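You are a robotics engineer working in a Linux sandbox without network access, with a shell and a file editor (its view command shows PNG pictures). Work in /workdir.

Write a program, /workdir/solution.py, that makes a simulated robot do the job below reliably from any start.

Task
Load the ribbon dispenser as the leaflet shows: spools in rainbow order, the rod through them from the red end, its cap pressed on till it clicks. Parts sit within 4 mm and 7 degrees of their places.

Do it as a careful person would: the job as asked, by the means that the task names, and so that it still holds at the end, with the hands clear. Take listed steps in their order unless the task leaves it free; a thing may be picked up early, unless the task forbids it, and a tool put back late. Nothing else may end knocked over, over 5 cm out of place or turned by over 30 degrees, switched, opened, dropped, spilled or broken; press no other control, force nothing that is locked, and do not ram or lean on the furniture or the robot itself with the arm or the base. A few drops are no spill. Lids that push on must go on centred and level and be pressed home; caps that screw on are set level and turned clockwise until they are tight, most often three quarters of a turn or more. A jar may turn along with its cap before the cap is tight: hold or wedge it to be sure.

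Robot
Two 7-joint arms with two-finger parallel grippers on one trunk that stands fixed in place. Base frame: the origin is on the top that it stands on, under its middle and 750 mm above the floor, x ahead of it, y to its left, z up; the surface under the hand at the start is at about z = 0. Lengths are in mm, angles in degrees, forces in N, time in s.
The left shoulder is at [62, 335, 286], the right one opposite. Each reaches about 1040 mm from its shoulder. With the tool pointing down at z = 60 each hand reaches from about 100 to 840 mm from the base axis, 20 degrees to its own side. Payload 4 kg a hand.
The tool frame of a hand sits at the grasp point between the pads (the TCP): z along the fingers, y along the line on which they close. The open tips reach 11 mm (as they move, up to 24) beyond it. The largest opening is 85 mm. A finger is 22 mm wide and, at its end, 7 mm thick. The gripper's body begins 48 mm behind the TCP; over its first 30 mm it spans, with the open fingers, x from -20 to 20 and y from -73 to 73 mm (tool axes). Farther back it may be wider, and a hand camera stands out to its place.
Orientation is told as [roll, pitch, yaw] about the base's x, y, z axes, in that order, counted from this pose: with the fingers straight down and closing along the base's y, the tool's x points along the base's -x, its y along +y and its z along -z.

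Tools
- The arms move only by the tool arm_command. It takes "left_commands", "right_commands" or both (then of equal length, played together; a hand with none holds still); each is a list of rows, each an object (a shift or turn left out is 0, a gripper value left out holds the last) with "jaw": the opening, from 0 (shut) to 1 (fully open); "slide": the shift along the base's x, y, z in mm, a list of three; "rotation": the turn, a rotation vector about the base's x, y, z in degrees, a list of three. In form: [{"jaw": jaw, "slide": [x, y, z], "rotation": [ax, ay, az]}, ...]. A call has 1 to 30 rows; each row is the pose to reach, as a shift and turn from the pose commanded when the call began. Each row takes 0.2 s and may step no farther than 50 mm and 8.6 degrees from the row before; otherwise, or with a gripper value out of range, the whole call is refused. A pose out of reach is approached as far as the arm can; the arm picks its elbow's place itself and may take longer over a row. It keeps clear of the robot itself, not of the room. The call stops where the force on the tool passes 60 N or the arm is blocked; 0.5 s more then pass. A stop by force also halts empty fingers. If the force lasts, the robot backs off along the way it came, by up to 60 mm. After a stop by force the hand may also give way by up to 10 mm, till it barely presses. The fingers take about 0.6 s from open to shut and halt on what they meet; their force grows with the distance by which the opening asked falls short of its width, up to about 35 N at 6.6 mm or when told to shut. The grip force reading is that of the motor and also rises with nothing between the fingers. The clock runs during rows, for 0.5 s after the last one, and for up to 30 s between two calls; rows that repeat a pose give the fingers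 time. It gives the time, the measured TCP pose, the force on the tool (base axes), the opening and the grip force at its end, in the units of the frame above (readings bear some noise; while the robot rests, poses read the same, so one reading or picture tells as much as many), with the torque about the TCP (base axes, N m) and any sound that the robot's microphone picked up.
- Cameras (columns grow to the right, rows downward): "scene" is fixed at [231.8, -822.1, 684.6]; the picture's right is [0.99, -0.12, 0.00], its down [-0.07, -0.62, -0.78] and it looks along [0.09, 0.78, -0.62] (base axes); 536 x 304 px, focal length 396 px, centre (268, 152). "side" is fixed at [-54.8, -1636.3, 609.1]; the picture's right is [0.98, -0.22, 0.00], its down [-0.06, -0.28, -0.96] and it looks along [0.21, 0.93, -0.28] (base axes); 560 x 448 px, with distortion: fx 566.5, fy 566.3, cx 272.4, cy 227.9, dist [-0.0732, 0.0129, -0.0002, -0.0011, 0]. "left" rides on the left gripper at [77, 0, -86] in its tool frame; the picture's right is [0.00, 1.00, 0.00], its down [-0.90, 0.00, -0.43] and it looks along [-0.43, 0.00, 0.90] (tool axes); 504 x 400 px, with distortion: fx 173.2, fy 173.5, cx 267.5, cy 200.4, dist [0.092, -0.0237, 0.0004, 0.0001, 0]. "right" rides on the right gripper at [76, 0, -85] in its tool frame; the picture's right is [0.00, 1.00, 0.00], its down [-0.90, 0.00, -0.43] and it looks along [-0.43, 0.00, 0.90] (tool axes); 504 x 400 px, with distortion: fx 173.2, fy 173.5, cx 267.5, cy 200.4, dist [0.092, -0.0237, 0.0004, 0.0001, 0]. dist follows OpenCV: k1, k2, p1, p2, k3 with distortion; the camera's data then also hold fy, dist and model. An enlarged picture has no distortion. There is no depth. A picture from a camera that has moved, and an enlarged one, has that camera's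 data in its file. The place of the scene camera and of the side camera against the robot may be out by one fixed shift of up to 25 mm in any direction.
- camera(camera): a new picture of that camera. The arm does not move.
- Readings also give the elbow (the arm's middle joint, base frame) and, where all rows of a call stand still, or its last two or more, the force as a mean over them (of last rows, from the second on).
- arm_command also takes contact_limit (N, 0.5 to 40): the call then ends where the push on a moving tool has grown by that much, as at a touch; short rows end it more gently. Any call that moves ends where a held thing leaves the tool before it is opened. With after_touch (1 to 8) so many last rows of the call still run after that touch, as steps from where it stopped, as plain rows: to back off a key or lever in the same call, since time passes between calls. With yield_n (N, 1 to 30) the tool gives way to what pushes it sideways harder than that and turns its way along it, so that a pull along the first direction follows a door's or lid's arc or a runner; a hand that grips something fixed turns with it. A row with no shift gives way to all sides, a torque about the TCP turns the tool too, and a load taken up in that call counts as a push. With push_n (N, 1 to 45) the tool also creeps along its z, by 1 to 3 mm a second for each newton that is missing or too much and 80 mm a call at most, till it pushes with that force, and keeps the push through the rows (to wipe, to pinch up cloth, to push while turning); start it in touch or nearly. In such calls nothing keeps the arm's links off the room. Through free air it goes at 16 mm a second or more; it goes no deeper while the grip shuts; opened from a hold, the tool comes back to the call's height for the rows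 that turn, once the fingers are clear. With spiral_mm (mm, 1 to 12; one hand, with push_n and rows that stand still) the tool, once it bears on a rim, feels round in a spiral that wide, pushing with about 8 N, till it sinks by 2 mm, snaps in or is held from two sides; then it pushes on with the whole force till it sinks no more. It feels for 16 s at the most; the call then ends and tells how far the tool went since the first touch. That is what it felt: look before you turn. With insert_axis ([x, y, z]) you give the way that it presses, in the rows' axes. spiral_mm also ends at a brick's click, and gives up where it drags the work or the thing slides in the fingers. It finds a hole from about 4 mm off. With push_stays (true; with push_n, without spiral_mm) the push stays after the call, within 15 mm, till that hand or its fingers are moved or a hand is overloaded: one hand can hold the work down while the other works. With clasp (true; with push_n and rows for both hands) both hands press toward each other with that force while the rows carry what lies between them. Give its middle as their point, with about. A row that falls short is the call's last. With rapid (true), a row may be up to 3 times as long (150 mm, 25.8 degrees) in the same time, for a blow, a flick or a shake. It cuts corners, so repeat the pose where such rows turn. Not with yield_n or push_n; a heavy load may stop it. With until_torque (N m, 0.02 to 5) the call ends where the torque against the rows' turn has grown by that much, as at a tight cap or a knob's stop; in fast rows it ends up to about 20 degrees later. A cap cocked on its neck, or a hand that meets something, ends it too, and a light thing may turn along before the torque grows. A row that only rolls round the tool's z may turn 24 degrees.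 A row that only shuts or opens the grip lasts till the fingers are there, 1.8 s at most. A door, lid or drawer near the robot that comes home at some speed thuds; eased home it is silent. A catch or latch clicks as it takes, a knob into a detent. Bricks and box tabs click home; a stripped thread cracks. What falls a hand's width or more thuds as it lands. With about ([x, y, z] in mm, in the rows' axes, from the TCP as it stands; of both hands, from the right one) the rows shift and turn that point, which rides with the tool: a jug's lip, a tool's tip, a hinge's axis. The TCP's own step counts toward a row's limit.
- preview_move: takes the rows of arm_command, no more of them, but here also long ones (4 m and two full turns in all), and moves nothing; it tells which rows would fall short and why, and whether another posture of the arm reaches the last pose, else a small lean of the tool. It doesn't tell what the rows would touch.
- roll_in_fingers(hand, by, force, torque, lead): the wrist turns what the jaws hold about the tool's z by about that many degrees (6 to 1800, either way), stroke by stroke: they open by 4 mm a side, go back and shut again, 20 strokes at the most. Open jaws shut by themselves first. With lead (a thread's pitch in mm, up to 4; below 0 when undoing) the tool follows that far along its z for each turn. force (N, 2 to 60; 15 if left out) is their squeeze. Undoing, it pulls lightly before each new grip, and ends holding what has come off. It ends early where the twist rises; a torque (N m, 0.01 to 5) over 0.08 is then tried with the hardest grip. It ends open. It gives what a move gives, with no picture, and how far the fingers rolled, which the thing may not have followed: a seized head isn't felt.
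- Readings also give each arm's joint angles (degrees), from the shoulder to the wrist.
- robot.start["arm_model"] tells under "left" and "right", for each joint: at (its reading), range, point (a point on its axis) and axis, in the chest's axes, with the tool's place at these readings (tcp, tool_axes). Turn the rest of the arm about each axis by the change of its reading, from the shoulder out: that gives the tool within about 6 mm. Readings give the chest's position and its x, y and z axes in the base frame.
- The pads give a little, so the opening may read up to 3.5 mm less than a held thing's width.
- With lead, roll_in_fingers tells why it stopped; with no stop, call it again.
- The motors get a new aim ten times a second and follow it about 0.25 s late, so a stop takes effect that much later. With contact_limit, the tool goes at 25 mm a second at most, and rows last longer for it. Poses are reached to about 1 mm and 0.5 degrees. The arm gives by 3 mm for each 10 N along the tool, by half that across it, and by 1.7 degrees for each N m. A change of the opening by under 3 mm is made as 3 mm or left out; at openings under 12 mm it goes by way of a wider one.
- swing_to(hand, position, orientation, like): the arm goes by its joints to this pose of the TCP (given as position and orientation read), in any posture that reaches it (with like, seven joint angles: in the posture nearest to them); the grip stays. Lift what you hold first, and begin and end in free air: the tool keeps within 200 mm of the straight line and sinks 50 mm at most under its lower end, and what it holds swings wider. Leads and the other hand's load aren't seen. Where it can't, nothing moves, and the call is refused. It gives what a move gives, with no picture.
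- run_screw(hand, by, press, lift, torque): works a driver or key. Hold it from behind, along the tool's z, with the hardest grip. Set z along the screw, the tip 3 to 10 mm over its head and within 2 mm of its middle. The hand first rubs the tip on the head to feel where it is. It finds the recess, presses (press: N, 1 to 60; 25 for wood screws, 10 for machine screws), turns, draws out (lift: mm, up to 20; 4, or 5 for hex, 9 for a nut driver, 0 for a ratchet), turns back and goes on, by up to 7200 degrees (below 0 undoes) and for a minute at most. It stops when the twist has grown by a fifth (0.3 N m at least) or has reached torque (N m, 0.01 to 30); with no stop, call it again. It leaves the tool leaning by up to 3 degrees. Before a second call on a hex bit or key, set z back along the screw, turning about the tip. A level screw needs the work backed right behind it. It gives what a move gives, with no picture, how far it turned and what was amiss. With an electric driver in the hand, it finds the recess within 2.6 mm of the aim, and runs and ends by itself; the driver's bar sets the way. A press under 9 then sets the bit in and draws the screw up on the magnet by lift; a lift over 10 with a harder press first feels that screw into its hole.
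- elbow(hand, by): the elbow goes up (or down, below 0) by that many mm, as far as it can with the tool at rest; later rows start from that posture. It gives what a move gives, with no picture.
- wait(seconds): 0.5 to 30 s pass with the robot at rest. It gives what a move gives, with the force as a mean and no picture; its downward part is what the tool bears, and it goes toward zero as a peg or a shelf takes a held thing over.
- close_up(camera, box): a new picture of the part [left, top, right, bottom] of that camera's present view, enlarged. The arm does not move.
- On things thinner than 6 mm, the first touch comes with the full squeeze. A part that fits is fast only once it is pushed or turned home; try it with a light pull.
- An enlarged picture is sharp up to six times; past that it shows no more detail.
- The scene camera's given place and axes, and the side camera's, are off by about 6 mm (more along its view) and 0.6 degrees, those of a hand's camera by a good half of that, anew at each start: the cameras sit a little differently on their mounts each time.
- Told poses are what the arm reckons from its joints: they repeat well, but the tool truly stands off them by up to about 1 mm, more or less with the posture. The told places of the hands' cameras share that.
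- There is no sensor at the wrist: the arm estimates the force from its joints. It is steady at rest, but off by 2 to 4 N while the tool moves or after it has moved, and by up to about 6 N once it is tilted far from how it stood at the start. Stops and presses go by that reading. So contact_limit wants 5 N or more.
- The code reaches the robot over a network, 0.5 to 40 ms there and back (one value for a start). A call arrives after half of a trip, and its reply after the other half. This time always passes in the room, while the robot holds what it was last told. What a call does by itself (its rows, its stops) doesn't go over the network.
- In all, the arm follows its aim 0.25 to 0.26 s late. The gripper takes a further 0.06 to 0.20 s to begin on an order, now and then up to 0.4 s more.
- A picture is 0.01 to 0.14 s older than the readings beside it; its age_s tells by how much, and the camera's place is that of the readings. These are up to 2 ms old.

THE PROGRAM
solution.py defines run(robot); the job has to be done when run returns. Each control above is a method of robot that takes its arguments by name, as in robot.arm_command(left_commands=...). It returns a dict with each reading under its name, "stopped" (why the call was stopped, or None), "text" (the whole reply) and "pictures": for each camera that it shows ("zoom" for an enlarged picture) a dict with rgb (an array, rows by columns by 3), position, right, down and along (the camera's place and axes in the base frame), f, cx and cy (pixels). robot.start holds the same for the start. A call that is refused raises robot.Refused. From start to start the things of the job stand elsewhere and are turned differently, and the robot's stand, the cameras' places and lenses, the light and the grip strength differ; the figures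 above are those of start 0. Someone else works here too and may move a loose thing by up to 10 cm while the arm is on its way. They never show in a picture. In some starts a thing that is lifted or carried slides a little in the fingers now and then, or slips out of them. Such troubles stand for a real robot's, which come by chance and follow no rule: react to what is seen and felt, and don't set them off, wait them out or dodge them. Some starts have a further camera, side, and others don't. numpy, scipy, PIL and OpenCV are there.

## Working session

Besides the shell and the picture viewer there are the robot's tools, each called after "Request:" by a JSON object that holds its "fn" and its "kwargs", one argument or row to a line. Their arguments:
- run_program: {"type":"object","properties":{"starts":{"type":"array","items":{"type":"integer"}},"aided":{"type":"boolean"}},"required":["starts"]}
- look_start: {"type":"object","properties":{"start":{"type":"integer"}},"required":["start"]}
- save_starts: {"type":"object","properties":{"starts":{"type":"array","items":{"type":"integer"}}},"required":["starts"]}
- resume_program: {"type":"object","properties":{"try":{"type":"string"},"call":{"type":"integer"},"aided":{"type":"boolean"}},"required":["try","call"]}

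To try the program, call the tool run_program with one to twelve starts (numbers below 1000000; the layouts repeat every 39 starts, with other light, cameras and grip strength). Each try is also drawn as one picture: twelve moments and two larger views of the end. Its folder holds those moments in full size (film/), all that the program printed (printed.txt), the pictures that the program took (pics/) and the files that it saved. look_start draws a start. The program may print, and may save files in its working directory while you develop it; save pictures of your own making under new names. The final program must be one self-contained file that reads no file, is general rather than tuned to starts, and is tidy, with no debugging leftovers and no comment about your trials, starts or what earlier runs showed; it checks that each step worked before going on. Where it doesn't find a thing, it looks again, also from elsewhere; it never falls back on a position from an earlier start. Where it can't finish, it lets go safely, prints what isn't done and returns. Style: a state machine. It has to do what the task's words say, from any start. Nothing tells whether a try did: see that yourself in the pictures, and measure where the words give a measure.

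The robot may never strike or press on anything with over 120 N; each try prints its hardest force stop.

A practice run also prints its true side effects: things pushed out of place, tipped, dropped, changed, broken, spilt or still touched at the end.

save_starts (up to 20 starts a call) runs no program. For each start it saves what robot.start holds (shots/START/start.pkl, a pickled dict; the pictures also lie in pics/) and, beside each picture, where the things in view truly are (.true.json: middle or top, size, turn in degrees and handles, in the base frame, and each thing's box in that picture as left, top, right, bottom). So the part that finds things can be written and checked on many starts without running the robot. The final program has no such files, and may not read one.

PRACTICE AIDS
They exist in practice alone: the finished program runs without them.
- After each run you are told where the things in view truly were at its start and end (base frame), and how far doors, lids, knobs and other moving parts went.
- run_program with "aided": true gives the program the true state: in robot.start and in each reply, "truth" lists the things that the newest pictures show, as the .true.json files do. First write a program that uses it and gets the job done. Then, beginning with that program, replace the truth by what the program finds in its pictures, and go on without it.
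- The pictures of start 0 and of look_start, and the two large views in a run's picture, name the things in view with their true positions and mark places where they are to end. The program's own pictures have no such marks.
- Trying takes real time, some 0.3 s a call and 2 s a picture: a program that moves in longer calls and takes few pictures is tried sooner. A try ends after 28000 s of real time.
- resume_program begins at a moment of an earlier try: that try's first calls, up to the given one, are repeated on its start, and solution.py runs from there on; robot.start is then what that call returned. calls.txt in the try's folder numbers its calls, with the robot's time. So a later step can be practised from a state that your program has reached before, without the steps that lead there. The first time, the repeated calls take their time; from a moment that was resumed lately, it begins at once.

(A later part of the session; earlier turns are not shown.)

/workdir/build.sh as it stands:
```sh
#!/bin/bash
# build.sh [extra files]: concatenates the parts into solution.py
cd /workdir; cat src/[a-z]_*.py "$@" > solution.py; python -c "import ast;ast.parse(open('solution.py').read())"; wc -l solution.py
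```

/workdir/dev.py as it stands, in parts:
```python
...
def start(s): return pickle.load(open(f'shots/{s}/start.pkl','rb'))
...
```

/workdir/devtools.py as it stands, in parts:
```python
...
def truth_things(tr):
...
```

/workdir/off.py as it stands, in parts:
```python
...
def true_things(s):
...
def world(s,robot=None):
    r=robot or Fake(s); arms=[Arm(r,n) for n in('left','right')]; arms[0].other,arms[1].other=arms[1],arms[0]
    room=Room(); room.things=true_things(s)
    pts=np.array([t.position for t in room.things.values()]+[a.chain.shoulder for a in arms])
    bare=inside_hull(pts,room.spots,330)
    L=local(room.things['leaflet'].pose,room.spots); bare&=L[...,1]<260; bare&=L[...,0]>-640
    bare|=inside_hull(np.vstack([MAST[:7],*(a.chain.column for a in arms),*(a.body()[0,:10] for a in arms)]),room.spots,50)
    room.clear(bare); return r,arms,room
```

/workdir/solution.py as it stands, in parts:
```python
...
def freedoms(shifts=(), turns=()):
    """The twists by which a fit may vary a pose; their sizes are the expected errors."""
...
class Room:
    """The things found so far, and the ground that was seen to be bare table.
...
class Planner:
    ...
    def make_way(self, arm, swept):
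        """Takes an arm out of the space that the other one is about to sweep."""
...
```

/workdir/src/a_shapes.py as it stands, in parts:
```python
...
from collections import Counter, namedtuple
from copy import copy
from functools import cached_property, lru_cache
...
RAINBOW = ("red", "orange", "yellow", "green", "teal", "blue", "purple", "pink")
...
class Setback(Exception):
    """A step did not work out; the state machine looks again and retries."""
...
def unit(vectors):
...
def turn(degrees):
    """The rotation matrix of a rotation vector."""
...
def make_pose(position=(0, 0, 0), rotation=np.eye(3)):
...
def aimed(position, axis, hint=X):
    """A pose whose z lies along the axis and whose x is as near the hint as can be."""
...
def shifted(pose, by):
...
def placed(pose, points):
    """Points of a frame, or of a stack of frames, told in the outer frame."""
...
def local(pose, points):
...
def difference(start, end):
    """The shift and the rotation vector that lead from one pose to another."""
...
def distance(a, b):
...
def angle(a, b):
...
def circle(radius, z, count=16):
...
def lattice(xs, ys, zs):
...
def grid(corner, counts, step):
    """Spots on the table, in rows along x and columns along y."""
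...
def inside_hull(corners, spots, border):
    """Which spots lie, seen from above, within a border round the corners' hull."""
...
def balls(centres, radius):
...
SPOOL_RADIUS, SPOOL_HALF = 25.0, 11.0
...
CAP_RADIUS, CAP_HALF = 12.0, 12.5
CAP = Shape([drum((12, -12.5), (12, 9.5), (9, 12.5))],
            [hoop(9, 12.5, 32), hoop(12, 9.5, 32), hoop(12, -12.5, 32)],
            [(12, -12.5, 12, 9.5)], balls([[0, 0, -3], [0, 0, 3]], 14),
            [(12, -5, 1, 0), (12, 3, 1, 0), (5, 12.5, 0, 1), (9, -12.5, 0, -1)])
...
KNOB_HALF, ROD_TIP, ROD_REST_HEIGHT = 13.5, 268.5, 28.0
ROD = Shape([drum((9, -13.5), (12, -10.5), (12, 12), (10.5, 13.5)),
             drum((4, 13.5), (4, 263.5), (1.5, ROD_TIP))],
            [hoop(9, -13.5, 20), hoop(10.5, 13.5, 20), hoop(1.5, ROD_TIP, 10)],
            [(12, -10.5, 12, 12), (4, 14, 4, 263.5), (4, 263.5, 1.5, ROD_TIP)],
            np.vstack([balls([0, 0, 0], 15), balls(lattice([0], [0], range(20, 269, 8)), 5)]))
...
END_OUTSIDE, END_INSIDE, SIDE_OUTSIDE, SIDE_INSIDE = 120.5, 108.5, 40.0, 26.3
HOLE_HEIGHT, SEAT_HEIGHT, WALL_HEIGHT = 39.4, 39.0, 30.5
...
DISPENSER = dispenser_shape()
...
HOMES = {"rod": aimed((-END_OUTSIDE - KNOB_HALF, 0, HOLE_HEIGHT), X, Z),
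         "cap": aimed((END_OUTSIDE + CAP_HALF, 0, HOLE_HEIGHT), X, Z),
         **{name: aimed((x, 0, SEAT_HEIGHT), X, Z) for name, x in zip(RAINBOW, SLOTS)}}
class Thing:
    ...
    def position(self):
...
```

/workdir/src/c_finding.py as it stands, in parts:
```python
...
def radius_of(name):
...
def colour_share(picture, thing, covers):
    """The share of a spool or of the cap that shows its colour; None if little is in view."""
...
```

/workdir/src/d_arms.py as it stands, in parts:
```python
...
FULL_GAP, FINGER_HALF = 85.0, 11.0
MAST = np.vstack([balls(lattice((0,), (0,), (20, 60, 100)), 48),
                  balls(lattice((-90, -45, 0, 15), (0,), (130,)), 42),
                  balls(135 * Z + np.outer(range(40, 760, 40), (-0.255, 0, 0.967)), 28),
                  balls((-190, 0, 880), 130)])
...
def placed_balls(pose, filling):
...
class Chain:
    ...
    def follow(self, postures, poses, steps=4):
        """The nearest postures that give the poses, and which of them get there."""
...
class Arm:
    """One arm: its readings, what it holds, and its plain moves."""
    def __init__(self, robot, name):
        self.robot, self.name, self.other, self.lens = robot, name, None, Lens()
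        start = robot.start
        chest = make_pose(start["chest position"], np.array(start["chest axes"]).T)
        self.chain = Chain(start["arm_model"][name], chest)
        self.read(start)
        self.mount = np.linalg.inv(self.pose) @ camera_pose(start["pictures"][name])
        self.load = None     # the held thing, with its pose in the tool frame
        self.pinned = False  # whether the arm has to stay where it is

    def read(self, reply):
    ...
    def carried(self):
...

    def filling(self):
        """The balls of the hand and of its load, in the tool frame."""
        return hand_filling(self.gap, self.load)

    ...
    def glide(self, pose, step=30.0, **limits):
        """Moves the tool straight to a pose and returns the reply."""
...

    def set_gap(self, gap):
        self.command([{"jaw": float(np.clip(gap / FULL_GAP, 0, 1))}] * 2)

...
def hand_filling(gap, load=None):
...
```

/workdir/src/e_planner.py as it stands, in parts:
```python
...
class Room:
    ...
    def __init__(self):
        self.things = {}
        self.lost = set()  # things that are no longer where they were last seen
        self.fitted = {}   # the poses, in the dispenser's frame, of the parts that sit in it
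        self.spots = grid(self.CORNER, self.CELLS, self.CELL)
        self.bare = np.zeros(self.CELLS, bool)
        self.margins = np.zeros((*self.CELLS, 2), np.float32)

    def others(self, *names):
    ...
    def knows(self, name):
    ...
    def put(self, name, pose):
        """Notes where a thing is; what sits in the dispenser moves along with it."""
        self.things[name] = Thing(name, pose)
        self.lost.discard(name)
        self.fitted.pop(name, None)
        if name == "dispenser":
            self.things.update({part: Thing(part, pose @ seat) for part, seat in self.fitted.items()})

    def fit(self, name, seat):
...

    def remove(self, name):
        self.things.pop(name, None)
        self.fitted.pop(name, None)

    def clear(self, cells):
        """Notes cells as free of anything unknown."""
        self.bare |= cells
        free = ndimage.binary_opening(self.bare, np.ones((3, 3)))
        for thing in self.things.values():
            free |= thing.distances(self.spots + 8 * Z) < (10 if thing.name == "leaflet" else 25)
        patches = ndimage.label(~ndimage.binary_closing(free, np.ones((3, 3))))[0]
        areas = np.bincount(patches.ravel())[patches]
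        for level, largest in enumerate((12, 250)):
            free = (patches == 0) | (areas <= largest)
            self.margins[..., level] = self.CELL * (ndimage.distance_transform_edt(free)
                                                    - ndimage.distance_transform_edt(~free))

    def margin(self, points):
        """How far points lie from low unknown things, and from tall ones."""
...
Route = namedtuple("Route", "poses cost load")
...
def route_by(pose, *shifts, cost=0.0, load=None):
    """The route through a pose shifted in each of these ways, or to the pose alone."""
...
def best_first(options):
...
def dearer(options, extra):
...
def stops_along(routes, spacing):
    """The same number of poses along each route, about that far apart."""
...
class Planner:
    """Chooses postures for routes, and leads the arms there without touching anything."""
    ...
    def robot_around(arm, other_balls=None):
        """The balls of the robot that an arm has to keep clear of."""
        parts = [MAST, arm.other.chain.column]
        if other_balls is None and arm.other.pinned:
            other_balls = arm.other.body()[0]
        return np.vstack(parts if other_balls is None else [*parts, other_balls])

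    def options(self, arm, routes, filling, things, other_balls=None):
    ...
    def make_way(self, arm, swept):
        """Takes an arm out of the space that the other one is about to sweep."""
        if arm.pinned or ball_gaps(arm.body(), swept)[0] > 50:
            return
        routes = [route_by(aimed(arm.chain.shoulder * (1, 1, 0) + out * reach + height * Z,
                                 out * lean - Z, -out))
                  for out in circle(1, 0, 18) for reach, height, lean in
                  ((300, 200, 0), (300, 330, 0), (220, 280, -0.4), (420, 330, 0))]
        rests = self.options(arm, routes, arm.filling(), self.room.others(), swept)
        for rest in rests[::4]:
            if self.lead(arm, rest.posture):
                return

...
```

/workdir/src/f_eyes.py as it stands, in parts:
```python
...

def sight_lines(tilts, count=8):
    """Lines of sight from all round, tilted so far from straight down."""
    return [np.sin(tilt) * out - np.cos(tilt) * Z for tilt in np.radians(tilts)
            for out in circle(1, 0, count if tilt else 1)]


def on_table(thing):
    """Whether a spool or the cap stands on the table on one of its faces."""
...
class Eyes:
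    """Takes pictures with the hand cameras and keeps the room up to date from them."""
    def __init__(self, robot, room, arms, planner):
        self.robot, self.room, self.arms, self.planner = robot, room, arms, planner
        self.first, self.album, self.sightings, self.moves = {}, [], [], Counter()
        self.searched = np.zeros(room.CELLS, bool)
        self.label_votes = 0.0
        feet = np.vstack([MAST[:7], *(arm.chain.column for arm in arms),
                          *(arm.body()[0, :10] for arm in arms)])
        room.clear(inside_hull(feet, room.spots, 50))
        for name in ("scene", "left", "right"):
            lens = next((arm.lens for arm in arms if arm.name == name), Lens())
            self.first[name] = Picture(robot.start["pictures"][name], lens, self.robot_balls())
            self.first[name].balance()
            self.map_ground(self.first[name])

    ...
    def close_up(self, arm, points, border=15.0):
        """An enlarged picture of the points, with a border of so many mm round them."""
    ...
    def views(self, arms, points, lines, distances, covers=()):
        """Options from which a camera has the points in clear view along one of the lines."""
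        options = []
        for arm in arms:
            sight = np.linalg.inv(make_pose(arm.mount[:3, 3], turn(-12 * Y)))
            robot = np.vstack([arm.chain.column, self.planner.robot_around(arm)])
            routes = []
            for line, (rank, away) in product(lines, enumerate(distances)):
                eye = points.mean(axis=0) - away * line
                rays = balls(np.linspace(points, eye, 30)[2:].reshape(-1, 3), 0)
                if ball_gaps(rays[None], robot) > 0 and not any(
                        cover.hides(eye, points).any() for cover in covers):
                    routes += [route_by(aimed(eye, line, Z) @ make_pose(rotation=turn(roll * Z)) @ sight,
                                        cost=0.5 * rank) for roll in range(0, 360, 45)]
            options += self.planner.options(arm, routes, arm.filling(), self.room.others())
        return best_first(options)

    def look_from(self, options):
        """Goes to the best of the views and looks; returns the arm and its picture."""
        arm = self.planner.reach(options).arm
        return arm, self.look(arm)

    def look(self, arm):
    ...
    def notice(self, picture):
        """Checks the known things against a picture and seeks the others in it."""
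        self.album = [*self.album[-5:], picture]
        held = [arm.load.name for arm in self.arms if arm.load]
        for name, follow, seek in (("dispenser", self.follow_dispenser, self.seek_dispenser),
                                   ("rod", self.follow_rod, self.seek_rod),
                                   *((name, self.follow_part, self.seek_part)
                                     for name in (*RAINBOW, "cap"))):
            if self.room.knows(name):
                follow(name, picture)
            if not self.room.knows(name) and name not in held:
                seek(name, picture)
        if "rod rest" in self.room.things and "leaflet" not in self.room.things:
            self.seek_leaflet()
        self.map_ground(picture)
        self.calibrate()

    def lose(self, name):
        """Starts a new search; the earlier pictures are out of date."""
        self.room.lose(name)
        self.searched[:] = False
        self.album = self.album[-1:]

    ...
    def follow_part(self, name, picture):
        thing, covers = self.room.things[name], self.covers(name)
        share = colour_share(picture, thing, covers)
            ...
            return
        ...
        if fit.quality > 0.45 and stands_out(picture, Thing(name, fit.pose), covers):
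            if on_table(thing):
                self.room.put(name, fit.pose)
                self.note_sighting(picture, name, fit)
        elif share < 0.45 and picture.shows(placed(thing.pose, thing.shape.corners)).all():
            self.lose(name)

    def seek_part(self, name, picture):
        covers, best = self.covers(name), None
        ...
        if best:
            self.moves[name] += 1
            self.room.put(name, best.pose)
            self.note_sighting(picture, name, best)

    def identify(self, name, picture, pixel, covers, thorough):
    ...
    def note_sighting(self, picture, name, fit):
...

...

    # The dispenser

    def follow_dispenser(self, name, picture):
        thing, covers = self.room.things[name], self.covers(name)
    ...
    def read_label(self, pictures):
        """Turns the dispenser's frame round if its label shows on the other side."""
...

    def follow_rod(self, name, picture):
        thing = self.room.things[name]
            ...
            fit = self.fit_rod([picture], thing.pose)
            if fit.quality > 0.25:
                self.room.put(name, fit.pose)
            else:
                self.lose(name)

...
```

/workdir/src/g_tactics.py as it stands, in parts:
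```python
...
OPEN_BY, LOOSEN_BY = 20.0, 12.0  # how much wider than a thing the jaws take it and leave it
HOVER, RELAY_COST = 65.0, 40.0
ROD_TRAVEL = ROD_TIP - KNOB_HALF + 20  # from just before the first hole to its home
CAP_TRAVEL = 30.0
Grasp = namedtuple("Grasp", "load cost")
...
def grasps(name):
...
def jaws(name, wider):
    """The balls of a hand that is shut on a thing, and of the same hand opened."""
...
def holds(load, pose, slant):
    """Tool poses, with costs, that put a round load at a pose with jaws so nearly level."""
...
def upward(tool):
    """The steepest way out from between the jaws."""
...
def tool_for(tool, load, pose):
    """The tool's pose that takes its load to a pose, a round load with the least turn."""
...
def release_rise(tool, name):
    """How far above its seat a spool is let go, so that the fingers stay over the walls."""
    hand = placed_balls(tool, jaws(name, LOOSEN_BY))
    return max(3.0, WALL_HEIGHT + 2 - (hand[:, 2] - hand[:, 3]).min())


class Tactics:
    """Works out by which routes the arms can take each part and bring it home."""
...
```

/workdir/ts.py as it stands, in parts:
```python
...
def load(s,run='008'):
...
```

```bash
cd /workdir && python - <<'E'
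def sub(p,*pairs):
    s=open(p).read()
    for a,b in pairs:
        assert s.count(a)==1,(p,a,s.count(a)); s=s.replace(a,b)
    open(p,'w').write(s)
open('ed.py','w').write('''def sub(p,*pairs):
    p='/workdir/'+p; s=open(p).read()
    for a,b in pairs:
        assert s.count(a)==1,(p,a,s.count(a)); s=s.replace(a,b)
    open(p,'w').write(s)
def cut(p,a,b,new):
    """replaces from the start of a up to (not including) b"""
    p='/workdir/'+p; s=open(p).read(); assert s.count(a)==1,(a,s.count(a)); i=s.index(a); j=s.index(b,i+1) if b else len(s)
    open(p,'w').write(s[:i]+new+s[j:])
''')
E
python - <<'E'
from ed import *
sub('src/d_arms.py',('''        self.load = None     # the held thing, with its pose in the tool frame
        self.pinned = False  # whether the arm has to stay where it is
''','''        self.load = None   # the held thing, with its pose in the tool frame
        self.claim = None  # the balls of the space that it needs while it may not be sent away
'''),('''    def set_gap(self, gap):
''','''    def move(self, *poses, **limits):
        """Moves the tool straight to each pose in turn; it is not meant to touch anything."""
        for pose in poses:
            if self.glide(pose, **limits)["stopped"] or distance(self.pose, pose) > 8:
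                raise Setback(f"the {self.name} hand was held up")

    def set_gap(self, gap):
'''))
sub('src/e_planner.py',('''        parts = [MAST, arm.other.chain.column]
        if other_balls is None and arm.other.pinned:
            other_balls = arm.other.body()[0]
        return np.vstack(parts if other_balls is None else [*parts, other_balls])
''','''        parts = MAST, arm.other.chain.column, arm.other.claim, other_balls
        return np.vstack([part for part in parts if part is not None])
'''),('if arm.pinned or ball_gaps','if arm.claim is not None or ball_gaps'),
('''    def remove(self, name):
''','''    def imagined(self):
        """A copy in which things can be moved for planning."""
        room = copy(self)
        room.things, room.lost, room.fitted = dict(self.things), set(self.lost), dict(self.fitted)
        return room

    def remove(self, name):
'''))
sub('src/g_tactics.py',('max(3.0, WALL_HEIGHT + 2 -','max(5.0, WALL_HEIGHT + 4 -'))
cut('src/g_tactics.py','class Tactics:',None,'''def resting(name, spot):
    """The poses in which a part may be laid on the table at a spot, the steadiest first."""
    if name == "rod":
        return [aimed(spot + 12 * Z, axis, Z) for axis in circle(1, -8 / ROD_TIP, 12)]
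    half, ways = (CAP_HALF, 2) if name == "cap" else (SPOOL_HALF, 1)
    return ([aimed(spot + half * Z, up) for up in (Z, -Z)[:ways]]
            + [aimed(spot + radius_of(name) * Z, axis) for axis in circle(1, 0, 8)[:4 * ways]])


class Tactics:
    """Works out by which routes the arms can take each part and bring it home."""

    def __init__(self, room, arms):
        self.room, self.arms, self.planner = room, arms, Planner(room, arms)

    def home(self, name):
        return self.room.things["dispenser"].pose @ HOMES[name]

    def picks(self, arm, ways, pose):
        """Options for taking, or leaving, a part at a pose by one of these grasps."""
        name = ways[0].load.name
        routes = [route_by(tool, HOVER * upward(tool), 0, cost=cost + way.cost, load=way.load)
                  for way in ways for tool, cost in holds(way.load, pose, 35 if name == "rod" else 10)]
        return self.planner.options(arm, routes, jaws(name, OPEN_BY), self.room.others(name))

    def seatings(self, arm, load):
        routes = []
        for tool, cost in holds(load, self.home(load.name), 10):
            rise = release_rise(tool, load.name)
            if rise < 13:
                routes.append(route_by(tool, HOVER * Z, rise * Z, cost=cost, load=load))
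        return self.planner.options(arm, routes, jaws(load.name, LOOSEN_BY),
                                    self.room.others(load.name))

    def rod_fits(self, pose, *ignored):
        rod = placed_balls(pose, ROD.filling)[None]
        return self.room.gaps(rod, self.room.others("rod", *ignored), MAST)[:, 1:].min() > 2

    def threadings(self, arm, load):
        home = self.home("rod")
        back = -ROD_TRAVEL * home[:3, 2]
        routes = [route_by(tool, back + 45 * Z, back, 0, HOVER * upward(tool), cost=cost, load=load)
                  for tool, cost in holds(load, home, 50)
                  if self.rod_fits(shifted(home, back), "dispenser")]
        return self.planner.options(arm, routes, jaws("rod", OPEN_BY), self.room.others("rod"))

    def pressings(self, arm, load, other_balls=None):
        home = self.home("cap")
        back = CAP_TRAVEL * home[:3, 2]
        routes = [route_by(tool, back + HOVER * Z, back, 0, cost=cost, load=load)
                  for tool, cost in holds(load, home, 50)]
        return self.planner.options(arm, routes, jaws("cap", OPEN_BY),
                                    self.room.others("cap", "rod"), other_balls)

    def bracings(self, arm, load):
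        """The other arm's options for holding the knob that leave this one room to press."""
        if not self.pressings(arm, load):
            return []
        options = []
        for brace in self.picks(arm.other, grasps("rod"), self.home("rod"))[::4]:
            body = arm.other.body(brace.last[None], jaws("rod", OPEN_BY))[0]
            presses = self.pressings(arm, load, body)
            if presses:
                options += dearer([brace], presses[0].cost)
            if len(options) == 3:
                break
        return best_first(options)

    def fittings(self, arm, load):
        ways = {"rod": self.threadings, "cap": self.bracings}
        return ways.get(load.name, self.seatings)(arm, load)

    def fetchings(self, name):
        """Options for taking a part; those that cannot bring it home in one go cost more."""
        options = []
        for arm, grasp in product(self.arms, grasps(name)):
            picks = self.picks(arm, [grasp], self.room.things[name].pose)
            if picks:
                fittings = self.fittings(arm, grasp.load)
                options += dearer(picks[:4], fittings[0].cost if fittings else RELAY_COST)
        return best_first(options)

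    def free_spots(self):
        """Places with room round them, the nearest to the middle of the arms' reach first."""
        spots = lattice(range(120, 640, 65), range(-390, 391, 65), (0,))
        gaps = self.room.gaps(np.pad(spots + 20 * Z, ((0, 0), (0, 1)))[:, None], self.room.others(), MAST)
        spots = spots[(gaps[:, 1:].min(axis=1) >= 50) & self.room.on_table(spots)]
        return spots[np.argsort(np.linalg.norm(spots - 330 * X, axis=1))]

    def set_downs(self, arm, for_good=False):
        """Options for laying a load down, if need be where it can be taken anew and fitted."""
        name, fallback = arm.load.name, []
        takers = [] if for_good else [
            (taker, [grasp for grasp in grasps(name) if self.fittings(taker, grasp.load)])
            for taker in self.arms]
        spots = self.free_spots()[:16]
        for poses in zip(*(resting(name, spot) for spot in spots)):
            for pose in poses:
                if name != "rod" or self.rod_fits(pose):
                    options = self.picks(arm, [Grasp(arm.load, 0)], shifted(pose, Z))
                    if options and (for_good or any(
                            ways and self.picks(taker, ways, pose) for taker, ways in takers)):
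                        return options
                    fallback = fallback or options
        return fallback

    def workable(self, site, steps):
        """Whether these steps can be done with the dispenser at a site."""
        future = Tactics(self.room.imagined(), self.arms)
        future.room.put("dispenser", site)
        for name in steps:
            if not any(future.fittings(arm, grasp.load)
                       for grasp, arm in product(grasps(name), self.arms)):
                return False
            future.room.fit(name, HOMES[name])
        return True

    def sites(self):
        """Free places for the dispenser: near, and with both ends in easy reach, first."""
        now = self.room.things["dispenser"].pose
        spots, yaws = lattice(range(150, 601, 25), range(-300, 301, 25), (0,)), np.arange(-90, 91, 15)
        sites = np.concatenate([make_pose(spots, turn(yaw * Z) @ now[:3, :3]) for yaw in yaws])
        space = np.vstack([DISPENSER.filling, balls(lattice((-160, 160, 190), (0,), (60,)), 35),
                           balls(lattice(range(-420, -160, 30), (0,), (50,)), 10)])
        gaps = self.room.gaps(placed_balls(sites, space),
                              self.room.others("dispenser", *self.room.fitted),
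                              np.vstack([MAST, *(arm.chain.column for arm in self.arms)]))
        ends = placed(sites, [-400 * X, -135 * X, 150 * X])
        strain = [(((np.linalg.norm(ends[..., :2] - np.array(
            [arm.chain.shoulder, arm.chain.shoulder, arm.other.chain.shoulder])[:, :2], axis=2)
            - 480) / 200) ** 4).sum(axis=1) for arm in self.arms]
        costs = (np.min(strain, axis=0) + np.linalg.norm(sites[:, :3, 3] - now[:3, 3], axis=1) / 80
                 + np.abs(yaws).repeat(len(spots)) / 40 + np.exp(-gaps[:, 1:] / 25).sum(axis=1))
        free = (gaps[:, 1:].min(axis=1) > 8) & self.room.on_table(sites[:, :3, 3])
        return sites[free][np.argsort(costs[free])]

    def carryings(self, site):
        """Options for taking the dispenser by its width and carrying it level to a site."""
        now, options = self.room.things["dispenser"].pose, []
        things = self.room.others("dispenser", *self.room.fitted)
        for lift in (15 * Z, 50 * Z):
            way = [now, shifted(now, lift), shifted(site, lift), site]
            stops = stops_along([Route(way, 0, None)], 14)[0]
            gaps = self.room.gaps(placed_balls(stops, DISPENSER.filling), things,
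                                  np.vstack([MAST, *(arm.chain.column for arm in self.arms)]))
            if np.all(gaps >= np.minimum(np.minimum(gaps[0], gaps[-1]) - 3, 8)):
                way = np.array([shifted(now, HOVER * Z), *way, shifted(site, HOVER * Z)])
                routes = [Route(way @ np.linalg.inv(grasp.load.pose), grasp.cost, grasp.load)
                          for grasp in grasps("dispenser")]
                for arm in self.arms:
                    options += self.planner.options(arm, routes, hand_filling(FULL_GAP), things)
                break
        return best_first(options)

    def relocations(self, steps):
        """Options for carrying the dispenser to where the steps can be done."""
        tried = []
        for site in self.sites():
            if all(distance(site, other) + 3 * angle(site[:3, 0], other[:3, 0]) > 60 for other in tried):
                options = self.carryings(site)
                if options and self.workable(site, steps):
                    return options
                tried.append(site)
                if len(tried) == 40:
                    break
        return []
''')
sub('src/e_planner.py',('''        self.spots = grid(self.CORNER''','''        self.stood = [np.zeros(3)]  # places where things have stood, so surely on the table
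        self.spots = grid(self.CORNER'''),
('''        self.things[name] = Thing(name, pose)
        self.lost.discard(name)
''','''        if name not in self.things:
            self.stood.append(pose[:3, 3])
        self.things[name] = Thing(name, pose)
        self.lost.discard(name)
'''),
('''    def clear(self, cells):
''','''    def on_table(self, spots):
        return inside_hull(np.array(self.stood), spots, 0)

    def clear(self, cells):
'''))
sub('off.py',("room.things=true_things(s)","[room.put(n,t.pose) for n,t in true_things(s).items()]"))
E
cat > f3.py <<'E'
from off import *
for s in map(int,sys.argv[1:]):
    r,arms,room=world(s); T=Tactics(room,arms); t=time.time()
    for n in RAINBOW: room.fit(n,HOMES[n])
    now=room.things['dispenser'].pose
    ok=T.workable(now,('rod','cap')); o=T.relocations(('rod','cap'))
    if not o: print(s,ok,'none',len(T.sites()),round(time.time()-t)); continue
    site=o[0].route.poses[-2]@o[0].route.load.pose; room.put('dispenser',site); d=difference(now,site); out=[]
    for n in('rod','cap'):
        f=T.fetchings(n); out.append(f"{f[0].arm.name[0]}{[g.load for g in grasps(n)].index(f[0].route.load)}:{f[0].cost:.0f}"); room.fit(n,HOMES[n])
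    print(s,ok,o[0].arm.name,'%.1f'%o[0].cost,d[0],d[1][2].round(),out,round(time.time()-t),flush=True)
E
export OMP_NUM_THREADS=1 OPENBLAS_NUM_THREADS=1; python f3.py 3 11 15 27 34 12 19 9 1
```

```text
3 False left 1.6 [ 1. 14.  0.] -15.0 ['l1:13', 'r1:10'] 2
11 False left 1.0 [47. -1.  0.] 0.0 ['r2:5', 'r0:12'] 2
15 False left 2.0 [124.  17.   0.] -15.0 ['r1:7', 'r0:11'] 3
27 False left 1.3 [-89.  35.   0.] 45.0 ['l1:8', 'r1:10'] 2
34 False left 2.4 [-37.  88.   0.] 0.0 ['l3:6', 'l1:16'] 2
12 True left 2.1 [ 66. -23.   0.] 0.0 ['r2:8', 'r0:17'] 2
19 True left 3.1 [99. 84.  0.] 0.0 ['r0:6', 'r4:27'] 2
9 True left 3.1 [-19. -17.   0.] 0.0 ['r0:6', 'l1:12'] 2
1 True right 1.4 [-70.  27.   0.] 30.0 ['l0:5', 'r1:10'] 2
```

```bash
cd /workdir && python - <<'E'
from ed import *
sub('src/f_eyes.py',
('''        self.label_votes = 0.0
        feet''','''        self.label_votes = 0.0
        self.confirmed = set()  # the things that the newest picture has shown
        feet'''),
('''                    routes += [route_by(aimed(eye, line, Z) @ make_pose(rotation=turn(roll * Z)) @ sight,
                                        cost=0.5 * rank) for roll in range(0, 360, 45)]
''','''                    cameras = aimed(eye, line, Z) @ make_pose(np.zeros((8, 3)), ROLLS)
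                    routes += [route_by(camera @ sight, cost=0.5 * rank + self.staleness(camera))
                               for camera in cameras @ make_pose(rotation=turn(-12 * X))]
'''),
('''            sight = np.linalg.inv(make_pose(arm.mount[:3, 3], turn(-12 * Y)))
''','''            sight = np.linalg.inv(arm.mount)
'''),
('''    def look_from(self, options):
''','''    def staleness(self, camera):
        """How much a view repeats the last ones."""
        changes = [np.linalg.norm(difference(picture.told, camera), axis=1) for picture in self.album]
        return sum(3 * np.exp(-shift / 400 - twist / 40) for shift, twist in changes)

    def look_from(self, options):
'''),
('''        self.album = [*self.album[-5:], picture]
''','''        self.album, self.confirmed = [*self.album[-5:], picture], set()
'''),
('''    def lose(self, name):
''','''    def confirm(self, name, pose):
        self.room.put(name, pose)
        self.confirmed.add(name)

    def explore(self, near):
        """Looks at ground near a point that has not been searched; tells whether any was left."""
        spots = self.room.spots
        reach = np.min([np.linalg.norm(spots - arm.chain.shoulder, axis=2) for arm in self.arms], 0)
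        for _ in range(8):
            left = ~self.searched & (reach < 930) & (self.room.margin(spots)[1] > -15)
            left &= spots[..., 0] > -60
            worth = left * (ndimage.gaussian_filter(left * 1.0, 5)
                            * np.exp(-np.linalg.norm(spots - near, axis=2) / 150))
            if not left.any():
                break
            spot = spots[np.unravel_index(worth.argmax(), worth.shape)]
            self.searched |= np.linalg.norm(spots - spot, axis=2) < 70
            views = self.views(self.arms, spot[None] + 30 * Z, sight_lines((0, 20, 40)), (300, 240, 380),
                               [thing for thing in self.room.others() if thing.name == "leaflet"])
            if views:
                self.look_from(views)
                return True
        return False

    def lose(self, name):
'''),
('''            if on_table(thing):
                self.room.put(name, fit.pose)
                self.note_sighting(picture, name, fit)
''','''            self.confirm(name, fit.pose)
            self.note_sighting(picture, name, fit)
'''),
('''            self.room.put(name, best.pose)
            self.note_sighting(picture, name, best)
''','''            self.confirm(name, best.pose)
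            self.note_sighting(picture, name, best)
'''),
('''            self.room.put(name, fit.pose)
            self.read_label([picture])
''','''            self.confirm(name, fit.pose)
            self.read_label([picture])
'''),
('''            if fit.quality > 0.25:
                self.room.put(name, fit.pose)
''','''            if fit.quality > 0.25:
                self.confirm(name, fit.pose)
'''),
('''    # The dispenser

''','''    def measure_load(self, arm, picture):
        """Measures how a spool or the cap lies in the fingers of the picture's own hand."""
        x, y, z = arm.pose[:3, :3].T
        for slack in (1, 3.5):
            fit = fit_outline([picture], arm.load.name, arm.carried.pose,
                              freedoms([4 * slack * x, 1.5 * y, 4 * slack * z], [7 * slack * y]), None)
            if fit.quality > 0.5:
                arm.hold(fit.pose)
                return
        raise Setback(f"the {arm.load.name} part cannot be made out in the fingers")

    def measure_seat(self, picture, name):
        """How far from its home a part is seen, in mm and degrees; None if it is not seen there."""
        home, covers = self.room.things["dispenser"].pose @ HOMES[name], self.covers(name)
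        fit = fit_outline([picture], name, home,
                          freedoms(4 * home[:3, :3].T, 5 * home[:3, :2].T), covers)
        if fit.quality > 0.4 and (colour_share(picture, Thing(name, fit.pose), covers) or 0) > 0.5:
            return distance(fit.pose, home), angle(fit.pose[:3, 2], home[:3, 2])
        return None

    # The dispenser

    def refer(self, picture):
        """Corrects a picture's camera pose such that it shows the dispenser where it is known."""
        pose = self.room.things["dispenser"].pose
        fit = fit_outline([picture], "dispenser", pose,
                          freedoms(3 * np.eye(3), [0.3 * X, 0.3 * Y, 0.7 * Z]), self.covers("dispenser"))
        if fit.quality < 0.25:
            raise Setback("the dispenser cannot be made out")
        picture.correction = pose @ np.linalg.inv(fit.pose) @ picture.correction
        return picture

'''),
('''    def follow_rod(self''','''    def measure_held_rod(self, arm, pictures):
        """Measures how the rod lies in one hand's fingers from the other hand's pictures."""
        along, across = arm.carried.axis, arm.pose[:3, 1]
        up = np.cross(along, across)
        for slack in (1, 4):
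            twists = freedoms([4 * slack * along, 1.5 * across, 2 * slack * up],
                              [3 * slack * across, 1.2 * up])
            fit = fit_outline(pictures, "rod", arm.carried.pose, twists, self.covers("rod"))
            if fit.quality > 0.45:
                arm.hold(fit.pose)
                return
        raise Setback("the rod cannot be made out in the fingers")

    def follow_rod(self'''),
('''def sight_lines(''','''ROLLS = turn(np.outer(range(0, 360, 45), Z))


def sight_lines('''),
)
sub('src/d_arms.py',('''    def filling(self):
''','''    def hold(self, pose):
        """Notes where the load is now."""
        self.load = Thing(self.load.name, np.linalg.inv(self.pose) @ pose)

    def filling(self):
'''))
E
cat > src/h_job.py <<'E'
# ---------------------------------------------------------- the state machine

class Job:
    """Each state does one step, checks that it worked, and returns the next state."""
    PATIENCE = {"decide": 200, "search": 30, "recover": 10}  # visits to a state for one part

    def __init__(self, robot):
        self.robot, self.room = robot, Room()
        self.arms = Arm(robot, "left"), Arm(robot, "right")
        self.arms[0].other, self.arms[1].other = self.arms[::-1]
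        self.tactics = Tactics(self.room, self.arms)
        self.planner = self.tactics.planner
        self.eyes = Eyes(robot, self.room, self.arms, self.planner)
        self.part, self.visits = STEPS[0], Counter()
        self.inspected = set()  # the parts that have been checked in the dispenser as a whole

    def run(self):
        state = self.survey
        while state:
            name = state.__name__
            self.visits[name, self.part] += 1
            if self.visits[name, self.part] > self.PATIENCE.get(name, 8):
                state = self.give_up
            try:
                state = state()
            except (Setback, self.robot.Refused) as trouble:
                print(f"{name} ({self.part}): {trouble}")
                state = self.recover

    @property
    def holder(self):
        return next((arm for arm in self.arms if arm.load), None)

    @property
    def dispenser(self):
        return self.room.things["dispenser"].pose

    def missing(self):
        held = self.holder and self.holder.load.name
        return [name for name in ("dispenser", *STEPS) if not self.room.knows(name) and name != held]

    def travel_left(self, rod):
        """How far a rod has yet to go, if its tip is in the dispenser; else None."""
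        knob, tip = local(self.dispenser, placed(rod.pose, [0 * Z, ROD_TIP * Z]))
        threaded = tip[0] > max(-END_OUTSIDE, knob[0]) and np.hypot(tip[1], tip[2] - HOLE_HEIGHT) < 9
        return HOMES["rod"][0, 3] - knob[0] if threaded else None

    # Looking and deciding

    def survey(self):
        """Looks over the table from several sides, which also calibrates both cameras."""
        for arm in self.arms:
            self.eyes.notice(self.eyes.first[arm.name])
        for arm in self.arms:
            for ahead, aside in ((450, 0.7), (220, 0.4), (420, 0.0)):
                spot = np.array([[ahead, aside * arm.chain.shoulder[1], 0]])
                with suppress(Setback):
                    self.eyes.look_from(self.eyes.views([arm], spot, sight_lines((0, 20, 35)), (360, 300)))
        return self.decide

    def decide(self):
        self.part = next((name for name in STEPS if name not in self.room.fitted), None)
        holder = self.holder
        if self.missing():
            return self.search
        if self.eyes.label_votes < 1.5 and not self.room.fitted:
            return self.find_label
        if holder and holder.load.name != self.part:
            return self.set_down
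        if self.part in ("rod", None) and not holder and set(self.room.fitted) - self.inspected:
            return self.inspect
        if self.part is None:
            return self.finish
        if not holder:
            return self.fetch if self.tactics.workable(self.dispenser, self.due()) else self.relocate
        if self.part == "rod":
            return self.aim if self.travel_left(holder.carried) is None else self.thread
        return self.brace if self.part == "cap" else self.seat

    def due(self):
        """The steps for which the dispenser has to stand well now."""
        return ("rod", "cap") if self.part == "rod" else (self.part,)

    def search(self):
        """Looks for what is missing, beginning where it was last seen."""
        name = self.missing()[0]
        near = self.room.things[name].position * (1, 1, 0) if name in self.room.things else 330 * X
        if not self.eyes.explore(near):
            self.eyes.lose(name)
            raise Setback(f"not found: {', '.join(self.missing())}")
        return self.decide

    def find_label(self):
        """Looks at a side of the dispenser; its label tells which end is the red one."""
        views = []
        for side in (-1, 1):
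            face = placed(self.dispenser, lattice((-35, 35), (side * (SIDE_OUTSIDE + 1),), (17,)))
            lines = [line for line in sight_lines((35, 50), 16)
                     if -side * line @ self.dispenser[:3, 1] > 0.45]
            views += dearer(self.eyes.views(self.arms, face, lines, (240, 320), self.room.others()), side)
        self.eyes.look_from(best_first(views))
        return self.decide

    def inspect(self):
        """Checks from above that every fitted part is at its home."""
        ends = placed(self.dispenser, lattice((-135, 135), (0,), (HOLE_HEIGHT + 20,)))
        views = self.eyes.views(self.arms, ends, sight_lines((0, 15, 30)), (220, 280))
        _, picture = self.eyes.look_from(views)
        if "dispenser" in self.eyes.confirmed:
            self.eyes.refer(picture)
            for name in list(self.room.fitted):
                if name != "rod":
                    self.check_seat(picture, name)
            self.inspected = set(self.room.fitted)
        return self.decide

    def check_seat(self, picture, name):
        off = self.eyes.measure_seat(picture, name)
        if off is None or off[0] > 4 or off[1] > 7:
            self.eyes.lose(name)

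    # Taking and leaving

    def close_on(self, option):
        """From above a thing, finds it anew and grips it; tells whether it was still there."""
        arm, load = option.arm, option.route.load
        name, planned = load.name, option.route.poses[1]
        arm.set_gap(WIDTHS[name] + OPEN_BY)
        self.eyes.look(arm)
        if name not in self.eyes.confirmed:
            self.eyes.lose(name)
            return False
        tool = tool_for(planned, load, self.room.things[name].pose)
        shift, twist = difference(planned, tool)
        route = route_by(tool, HOVER * upward(tool), 0)
        things = self.room.others(name, *(self.room.fitted if name == "dispenser" else ()))
        if (np.linalg.norm(shift) > 20 or np.linalg.norm(twist) > 12
                or not self.planner.options(arm, [route], jaws(name, OPEN_BY), things)):
            return False
        arm.move(shifted(tool, 35 * upward(tool)))
        arm.move(tool, contact_limit=10)
        arm.set_gap(0)
        if abs(arm.gap - WIDTHS[name]) > 3.5:
            self.eyes.lose(name)
            raise Setback(f"the fingers closed to {arm.gap:.0f} mm")
        return True

    def check_grip(self, arm):
        """Gives a load up for lost if the fingers no longer hold it."""
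        name = arm.load.name
        if abs(arm.gap - WIDTHS[name]) > 5:
            self.room.put(name, arm.carried.pose)
            self.eyes.lose(name)
            arm.load = None
            raise Setback("it has slipped out of the fingers")

    def let_go(self, arm, wider=OPEN_BY):
        """Opens the fingers, notes where their load stays, and lifts the hand away."""
        if arm.load:
            self.room.put(arm.load.name, arm.carried.pose)
        arm.load = arm.claim = None
        arm.set_gap(max(arm.gap, 24) + wider)
        arm.move(shifted(arm.pose, 25 * upward(arm.pose)), shifted(arm.pose, HOVER * upward(arm.pose)))

    def fetch(self):
        option = self.planner.reach(self.tactics.fetchings(self.part))
        if self.close_on(option):
            arm = option.arm
            arm.load = option.route.load
            self.room.remove(self.part)
            if self.part != "rod" or self.travel_left(arm.carried) is None:
                arm.move(shifted(arm.pose, HOVER * Z))
                self.check_grip(arm)
        return self.decide

    def lay_down(self, options):
        option = self.planner.reach(options)
        arm, name = option.arm, option.arm.load.name
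        self.check_grip(arm)
        pose = option.route.poses[1] @ option.route.load.pose
        picture = self.eyes.look(arm)
        if name != "rod":
            with suppress(Setback):
                self.eyes.measure_load(arm, picture)
        tool = tool_for(arm.pose, arm.load, pose)
        arm.move(shifted(tool, 30 * Z))
        arm.glide(shifted(tool, -2 * Z), contact_limit=8)
        self.let_go(arm)
        self.room.put(name, shifted(pose, -Z))

    def set_down(self):
        """Lays a part down so that it can be taken by the other hand or in another way."""
        self.lay_down(self.tactics.set_downs(self.holder))
        return self.decide

    def relocate(self):
        """Carries the dispenser to where the arms can work on it."""
        options = self.tactics.relocations(self.due())
        option = self.planner.reach(options)
        arm, load = option.arm, option.route.load
        swept = placed_balls(stops_along([option.route], 60)[0] @ load.pose, DISPENSER.filling)
        self.planner.make_way(arm.other, swept.reshape(-1, 4) + (0, 0, 30, 30))
        if self.close_on(option):
            *_, above, down, _ = option.route.poses
            for pose in (shifted(arm.pose, above[:3, 3] - down[:3, 3]), above):
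                arm.move(pose, step=20)
                self.room.put("dispenser", arm.pose @ load.pose)
            arm.glide(down, contact_limit=8)
            self.room.put("dispenser", down @ load.pose)
            self.let_go(arm)
            self.eyes.look(arm)
            self.inspected = set()
        return self.decide

    # The spools

    def seat(self):
        arm, name = self.holder, self.part
        options = self.tactics.seatings(arm, arm.load)
        if not options:
            return self.set_down
        self.planner.reach(options)
        self.check_grip(arm)
        picture = self.eyes.look(arm)
        if "dispenser" not in self.eyes.confirmed:
            self.eyes.lose("dispenser")
            return self.decide
        self.eyes.measure_load(arm, self.eyes.refer(picture))
        aside = (0, 0, 1.5, -1.5)[self.visits["seat", name] % 4] * self.dispenser[:3, 0]
        tool = tool_for(arm.pose, arm.load, shifted(self.tactics.home(name), aside))
        route = route_by(tool, HOVER * Z, release_rise(tool, name) * Z)
        if distance(arm.pose, route.poses[0]) > 20 or not self.planner.options(
                arm, [route], jaws(name, LOOSEN_BY), self.room.others(name)):
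            return self.decide
        arm.move(route.poses[0])
        arm.glide(route.poses[1], contact_limit=8)
        self.check_grip(arm)
        if distance(arm.pose, route.poses[1]) > 3:
            raise Setback("the spool does not go down into its slot")
        self.let_go(arm, LOOSEN_BY)
        self.room.fit(name, HOMES[name])
        self.check_seat(self.eyes.refer(self.eyes.look(arm)), name)
        return self.decide

    # The rod

    def claim_rod_way(self, arm):
        """Keeps the other arm out of the space that this one needs to bring the rod home."""
        home = tool_for(arm.pose, arm.load, self.tactics.home("rod"))
        postures = [arm.posture[None]]
        for pose in stops_along([Route([arm.pose, home], 0, None)], 50)[0]:
            postures.append(arm.chain.follow(postures[-1], pose[None])[0])
        arm.claim = arm.body(np.vstack(postures)).reshape(-1, 4)

    def aim(self):
        """Brings the rod's tip before the first hole, as measured by the other hand's camera."""
        arm = self.holder
        options = self.tactics.threadings(arm, arm.load)
        if not options:
            return self.set_down
        self.planner.reach(options)
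        self.check_grip(arm)
        self.claim_rod_way(arm)
        before, pictures = self.dispenser, []
        points = placed(arm.carried.pose, [(ROD_TIP - 70) * Z, ROD_TIP * Z])
        for _ in range(2):
            views = self.eyes.views([arm.other], points, sight_lines((0, 20, 40, 55, 70), 12), (200, 270))
            self.eyes.look_from(best_first(self.across_rod(views, arm.carried, pictures)))
            if "dispenser" not in self.eyes.confirmed or distance(before, self.dispenser) > 20:
                arm.claim = None
                return self.decide
            end = placed(self.dispenser, lattice((-END_OUTSIDE, -40), (-40, 40), (0, 57)))
            pictures.append(self.eyes.close_up(arm.other, np.vstack([points, end]), 25))
        self.eyes.measure_held_rod(arm, [self.eyes.refer(picture) for picture in pictures])
        home = self.tactics.home("rod")
        tool = tool_for(arm.pose, arm.load, shifted(home, -ROD_TRAVEL * home[:3, 2]))
        arm.move(shifted(tool, 20 * Z), tool)
        return self.thread

    @staticmethod
    def across_rod(views, rod, pictures):
        """Makes those views cheaper that show the rod from the side, or from a new direction."""
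        known = np.cross(unit(pictures[0].eye - rod.position), rod.axis) if pictures else np.cross(Z, rod.axis)
        for view in views:
            eye = (view.route.poses[0] @ view.arm.mount)[:3, 3]
            line = unit(eye - rod.position - ROD_TIP * rod.axis)
            yield view._replace(cost=view.cost - 10 * abs(line @ unit(known)))

    def thread(self):
        """Pushes the rod home in stages; the dispenser would slide along if its tip were caught."""
        arm, watcher = self.holder, self.holder.other
        left = self.travel_left(arm.carried)
        left = ROD_TRAVEL if left is None else left
        for stage in (stage for stage in (225, 180, 120, 60, 12, -1.5) if stage < left - 5):
            before, home = self.dispenser, self.tactics.home("rod")
            arm.glide(tool_for(arm.pose, arm.load, shifted(home, -stage * home[:3, 2])), contact_limit=12)
            self.check_grip(arm)
            self.eyes.look(watcher)
            pushed = local(before, self.dispenser[:3, 3])[0]
            if "dispenser" not in self.eyes.confirmed or (stage > 0 and pushed > 3):
                raise Setback("the rod's tip is caught")
        self.let_go(arm)
        self.room.fit("rod", HOMES["rod"])
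        return self.decide

    # The cap

    def brace(self):
        """Takes hold of the knob, so that the rod stays when the cap is pressed on."""
        options = self.tactics.bracings(self.holder, self.holder.load)
        if not options:
            return self.set_down
        option = self.planner.reach(options)
        if not self.close_on(option):
            return self.decide
        option.arm.claim = option.arm.body()[0]
        return self.press

    def press(self):
        arm = self.holder
        option = self.planner.reach(self.tactics.pressings(arm, arm.load))
        self.check_grip(arm)
        self.eyes.look(arm)
        home = self.tactics.home("cap")
        arm.move(tool_for(arm.pose, arm.load, shifted(home, (CAP_TRAVEL + 8) * home[:3, 2])))
        end = placed(self.dispenser, lattice((END_OUTSIDE, 60), (-40, 40), (0, 57)))
        picture = self.eyes.close_up(arm, np.vstack([end, placed(arm.carried.pose, CAP.corners)]))
        self.eyes.measure_load(arm, self.eyes.refer(picture))
        arm.move(tool_for(arm.pose, arm.load, shifted(home, 18 * home[:3, 2])))
        reply = arm.glide(tool_for(arm.pose, arm.load, shifted(home, -16 * home[:3, 2])),
                          step=2, contact_limit=36)
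        if "click" not in reply["text"]:
            raise Setback("the cap has not clicked")
        self.let_go(arm)
        self.let_go(arm.other)
        self.room.fit("cap", HOMES["cap"])
        return self.decide

    # Trouble and the end

    def recover(self):
        """Frees the hands from whatever they were at, so that the next try starts afresh."""
        for arm in self.arms:
            arm.claim = None
            if arm.load:
                with suppress(Setback):
                    self.check_grip(arm)
            if arm.pose[2, 3] < 90:
                if arm.load:
                    arm.glide(shifted(arm.pose, HOVER * Z))
                else:
                    self.let_go(arm)
        return self.decide

    def give_up(self):
        with suppress(Setback, self.robot.Refused):
            self.recover()
            if self.holder:
                self.lay_down(self.tactics.set_downs(self.holder, for_good=True))
        print("Not done:", ", ".join(name for name in STEPS if name not in self.room.fitted))

    def finish(self):
        print("Done: the spools are in rainbow order, the rod is through them and its cap is on.")


def run(robot):
    Job(robot).run()
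E
sed -i 's/^from copy import copy$/from contextlib import suppress\nfrom copy import copy/' src/a_shapes.py
cat > x_log.py <<'E'


# ---- dev only: logging
import pickle as _pk, time as _time, traceback as _tb, functools as _ft
np.set_printoptions(precision=1,suppress=True,linewidth=200)
_L=open('log.txt','w'); _S=dict(t=0,n=0,truth={},pic=None); _P=[]
def _log(*a): print(f"{_S['t']:6.1f} #{_S['n']}",*a,file=_L,flush=True)
class _Proxy:
    def __init__(s,r): s.r=r; s.start=r.start; s.Refused=r.Refused; _S['truth']=truth_things(r.start.get('truth',[])); _P.append(('start',r.start))
    def __getattr__(s,k):
        def f(**a):
            _S['n']+=1
            try: o=getattr(s.r,k)(**a)
            except s.Refused as e: _log('REFUSED',k,str(e)[:200]); raise
            _S['t']=o.get('time_s',_S['t'])
            if 'truth' in o: _S['truth'].update(truth_things(o['truth'])); _S['raw']=o['truth']
            extra=[l for l in o['text'].split('\n') if any(w in l.lower() for w in('sound','click','thud','heard','slid','slip'))]
            if o['stopped'] or extra: _log('   !',k,o['stopped'],extra,[np.array(o[h+'_force']) for h in('left','right')])
            _P.append((k,a,o)); return o
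        return f
def _err(name,pose):
    t=_S['truth'].get(name)
    if t is None: return ''
    k=0 if name=='dispenser' else 2
    return f"{(pose[:3,3]-t.position)}{angle(pose[:3,k],t.pose[:3,k]):.1f}"
def _wrap(cls,name,after):
    g=getattr(cls,name)
    @_ft.wraps(g)
    def f(s,*a,**k):
        r=g(s,*a,**k); after(s,r,*a); return r
    setattr(cls,name,f)
def _state(name):
    g=getattr(Job,name)
    @_ft.wraps(g)
    def f(s):
        if name!='decide': _log('STATE',name,s.part)
        if name=='fetch': _P.append(('snap',_S['n'],s.part,{n:t.pose for n,t in s.room.things.items()},dict(s.room.fitted),s.room.bare.copy(),[a.lens.__dict__.copy() for a in s.arms]))
        try: return g(s)
        except Setback as e: _log('SETBACK',e); raise
    setattr(Job,name,f)
for _n in [n for n in 'survey decide search find_label inspect fetch set_down relocate seat aim thread brace press recover give_up finish'.split() if hasattr(Job,n)]: _state(_n)
_fo=fit_outline; _F=[]
def fit_outline(*a,**k):
    r=_fo(*a,**k); _F.append((a[1],round(r.quality,2),r.count)); del _F[:-30]; return r
_wrap(Eyes,'notice',lambda s,r,p:_log('  look',' '.join(f"{n[:3]}:{distance(s.room.things[n].pose,_S['truth'][n].pose) if n in _S['truth'] else 0:.1f}" for n in sorted(s.confirmed)),'| lost',sorted(s.room.lost),'votes %.1f'%s.label_votes,'leaf'*('leaflet' in s.room.things)))
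_wrap(Eyes,'lose',lambda s,r,n:_log('  LOSE',n,_F[-3:]))
_wrap(Eyes,'refer',lambda s,r,p:_log('  refer',_F[-1],placed(p.correction,s.room.things['dispenser'].position[None])[0]-s.room.things['dispenser'].position))
_ml=Arm.hold
def _hold(s,pose):
    old=s.carried.pose; _ml(s,pose); _log('  hold',_F[-2:],local(s.pose,pose[:3,3])-local(s.pose,old[:3,3]),'%.1f'%angle(old[:3,2],pose[:3,2]))
Arm.hold=_hold
_wrap(Eyes,'measure_seat',lambda s,r,p,n:_log('  seated',n,_F[-1],r and np.array(r)))
_wrap(Planner,'reach',lambda s,r,o:_log('  reach',r.arm.name,'%.1f'%r.cost,r.arm.pose[:3,3],r.arm.pose[:3,2]*10,'dq %.0f'%np.abs(r.arm.posture-r.posture).max()))
_wrap(Arm,'glide',lambda s,r,p,*a:(distance(s.pose,p)>1.2 or np.linalg.norm(difference(s.pose,p)[1])>.6) and _log('  glide off',s.pose[:3,3]-p[:3,3],difference(p,s.pose)[1]))
_wrap(Arm,'set_gap',lambda s,r,g:g==0 and _log('  grip %.1f'%s.gap))
def run(robot):
    t=_time.time(); job=None
    try: job=Job(_Proxy(robot)); job.run()
    except Exception: _tb.print_exc(); _tb.print_exc(file=_L)
    _log('END wall %.0f'%(_time.time()-t),job and [a.lens.offset for a in job.arms]); _L.close()
    print('t=%.0f calls=%d wall=%.0f'%(_S['t'],_S['n'],_time.time()-t)); _pk.dump(_P,open('calls.pkl','wb'))
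E
./build.sh devtools.py x_log.py; python -m pyflakes solution.py 2>&1 | head
```

```text
2214 solution.py
python3.13: No module named pyflakes
```

```bash
cd /workdir && wc -l src/*.py x_log.py solution.py && tail -5 src/h_job.py
```

```text
   264 src/a_shapes.py
   268 src/b_picture.py
   121 src/c_finding.py
   201 src/d_arms.py
   294 src/e_planner.py
   368 src/f_eyes.py
   256 src/g_tactics.py
   367 src/h_job.py
    61 x_log.py
  2214 solution.py
  4414 total
        print("Done: the spools are in rainbow order, the rod is through them and its cap is on.")


def run(robot):
    Job(robot).run()
```

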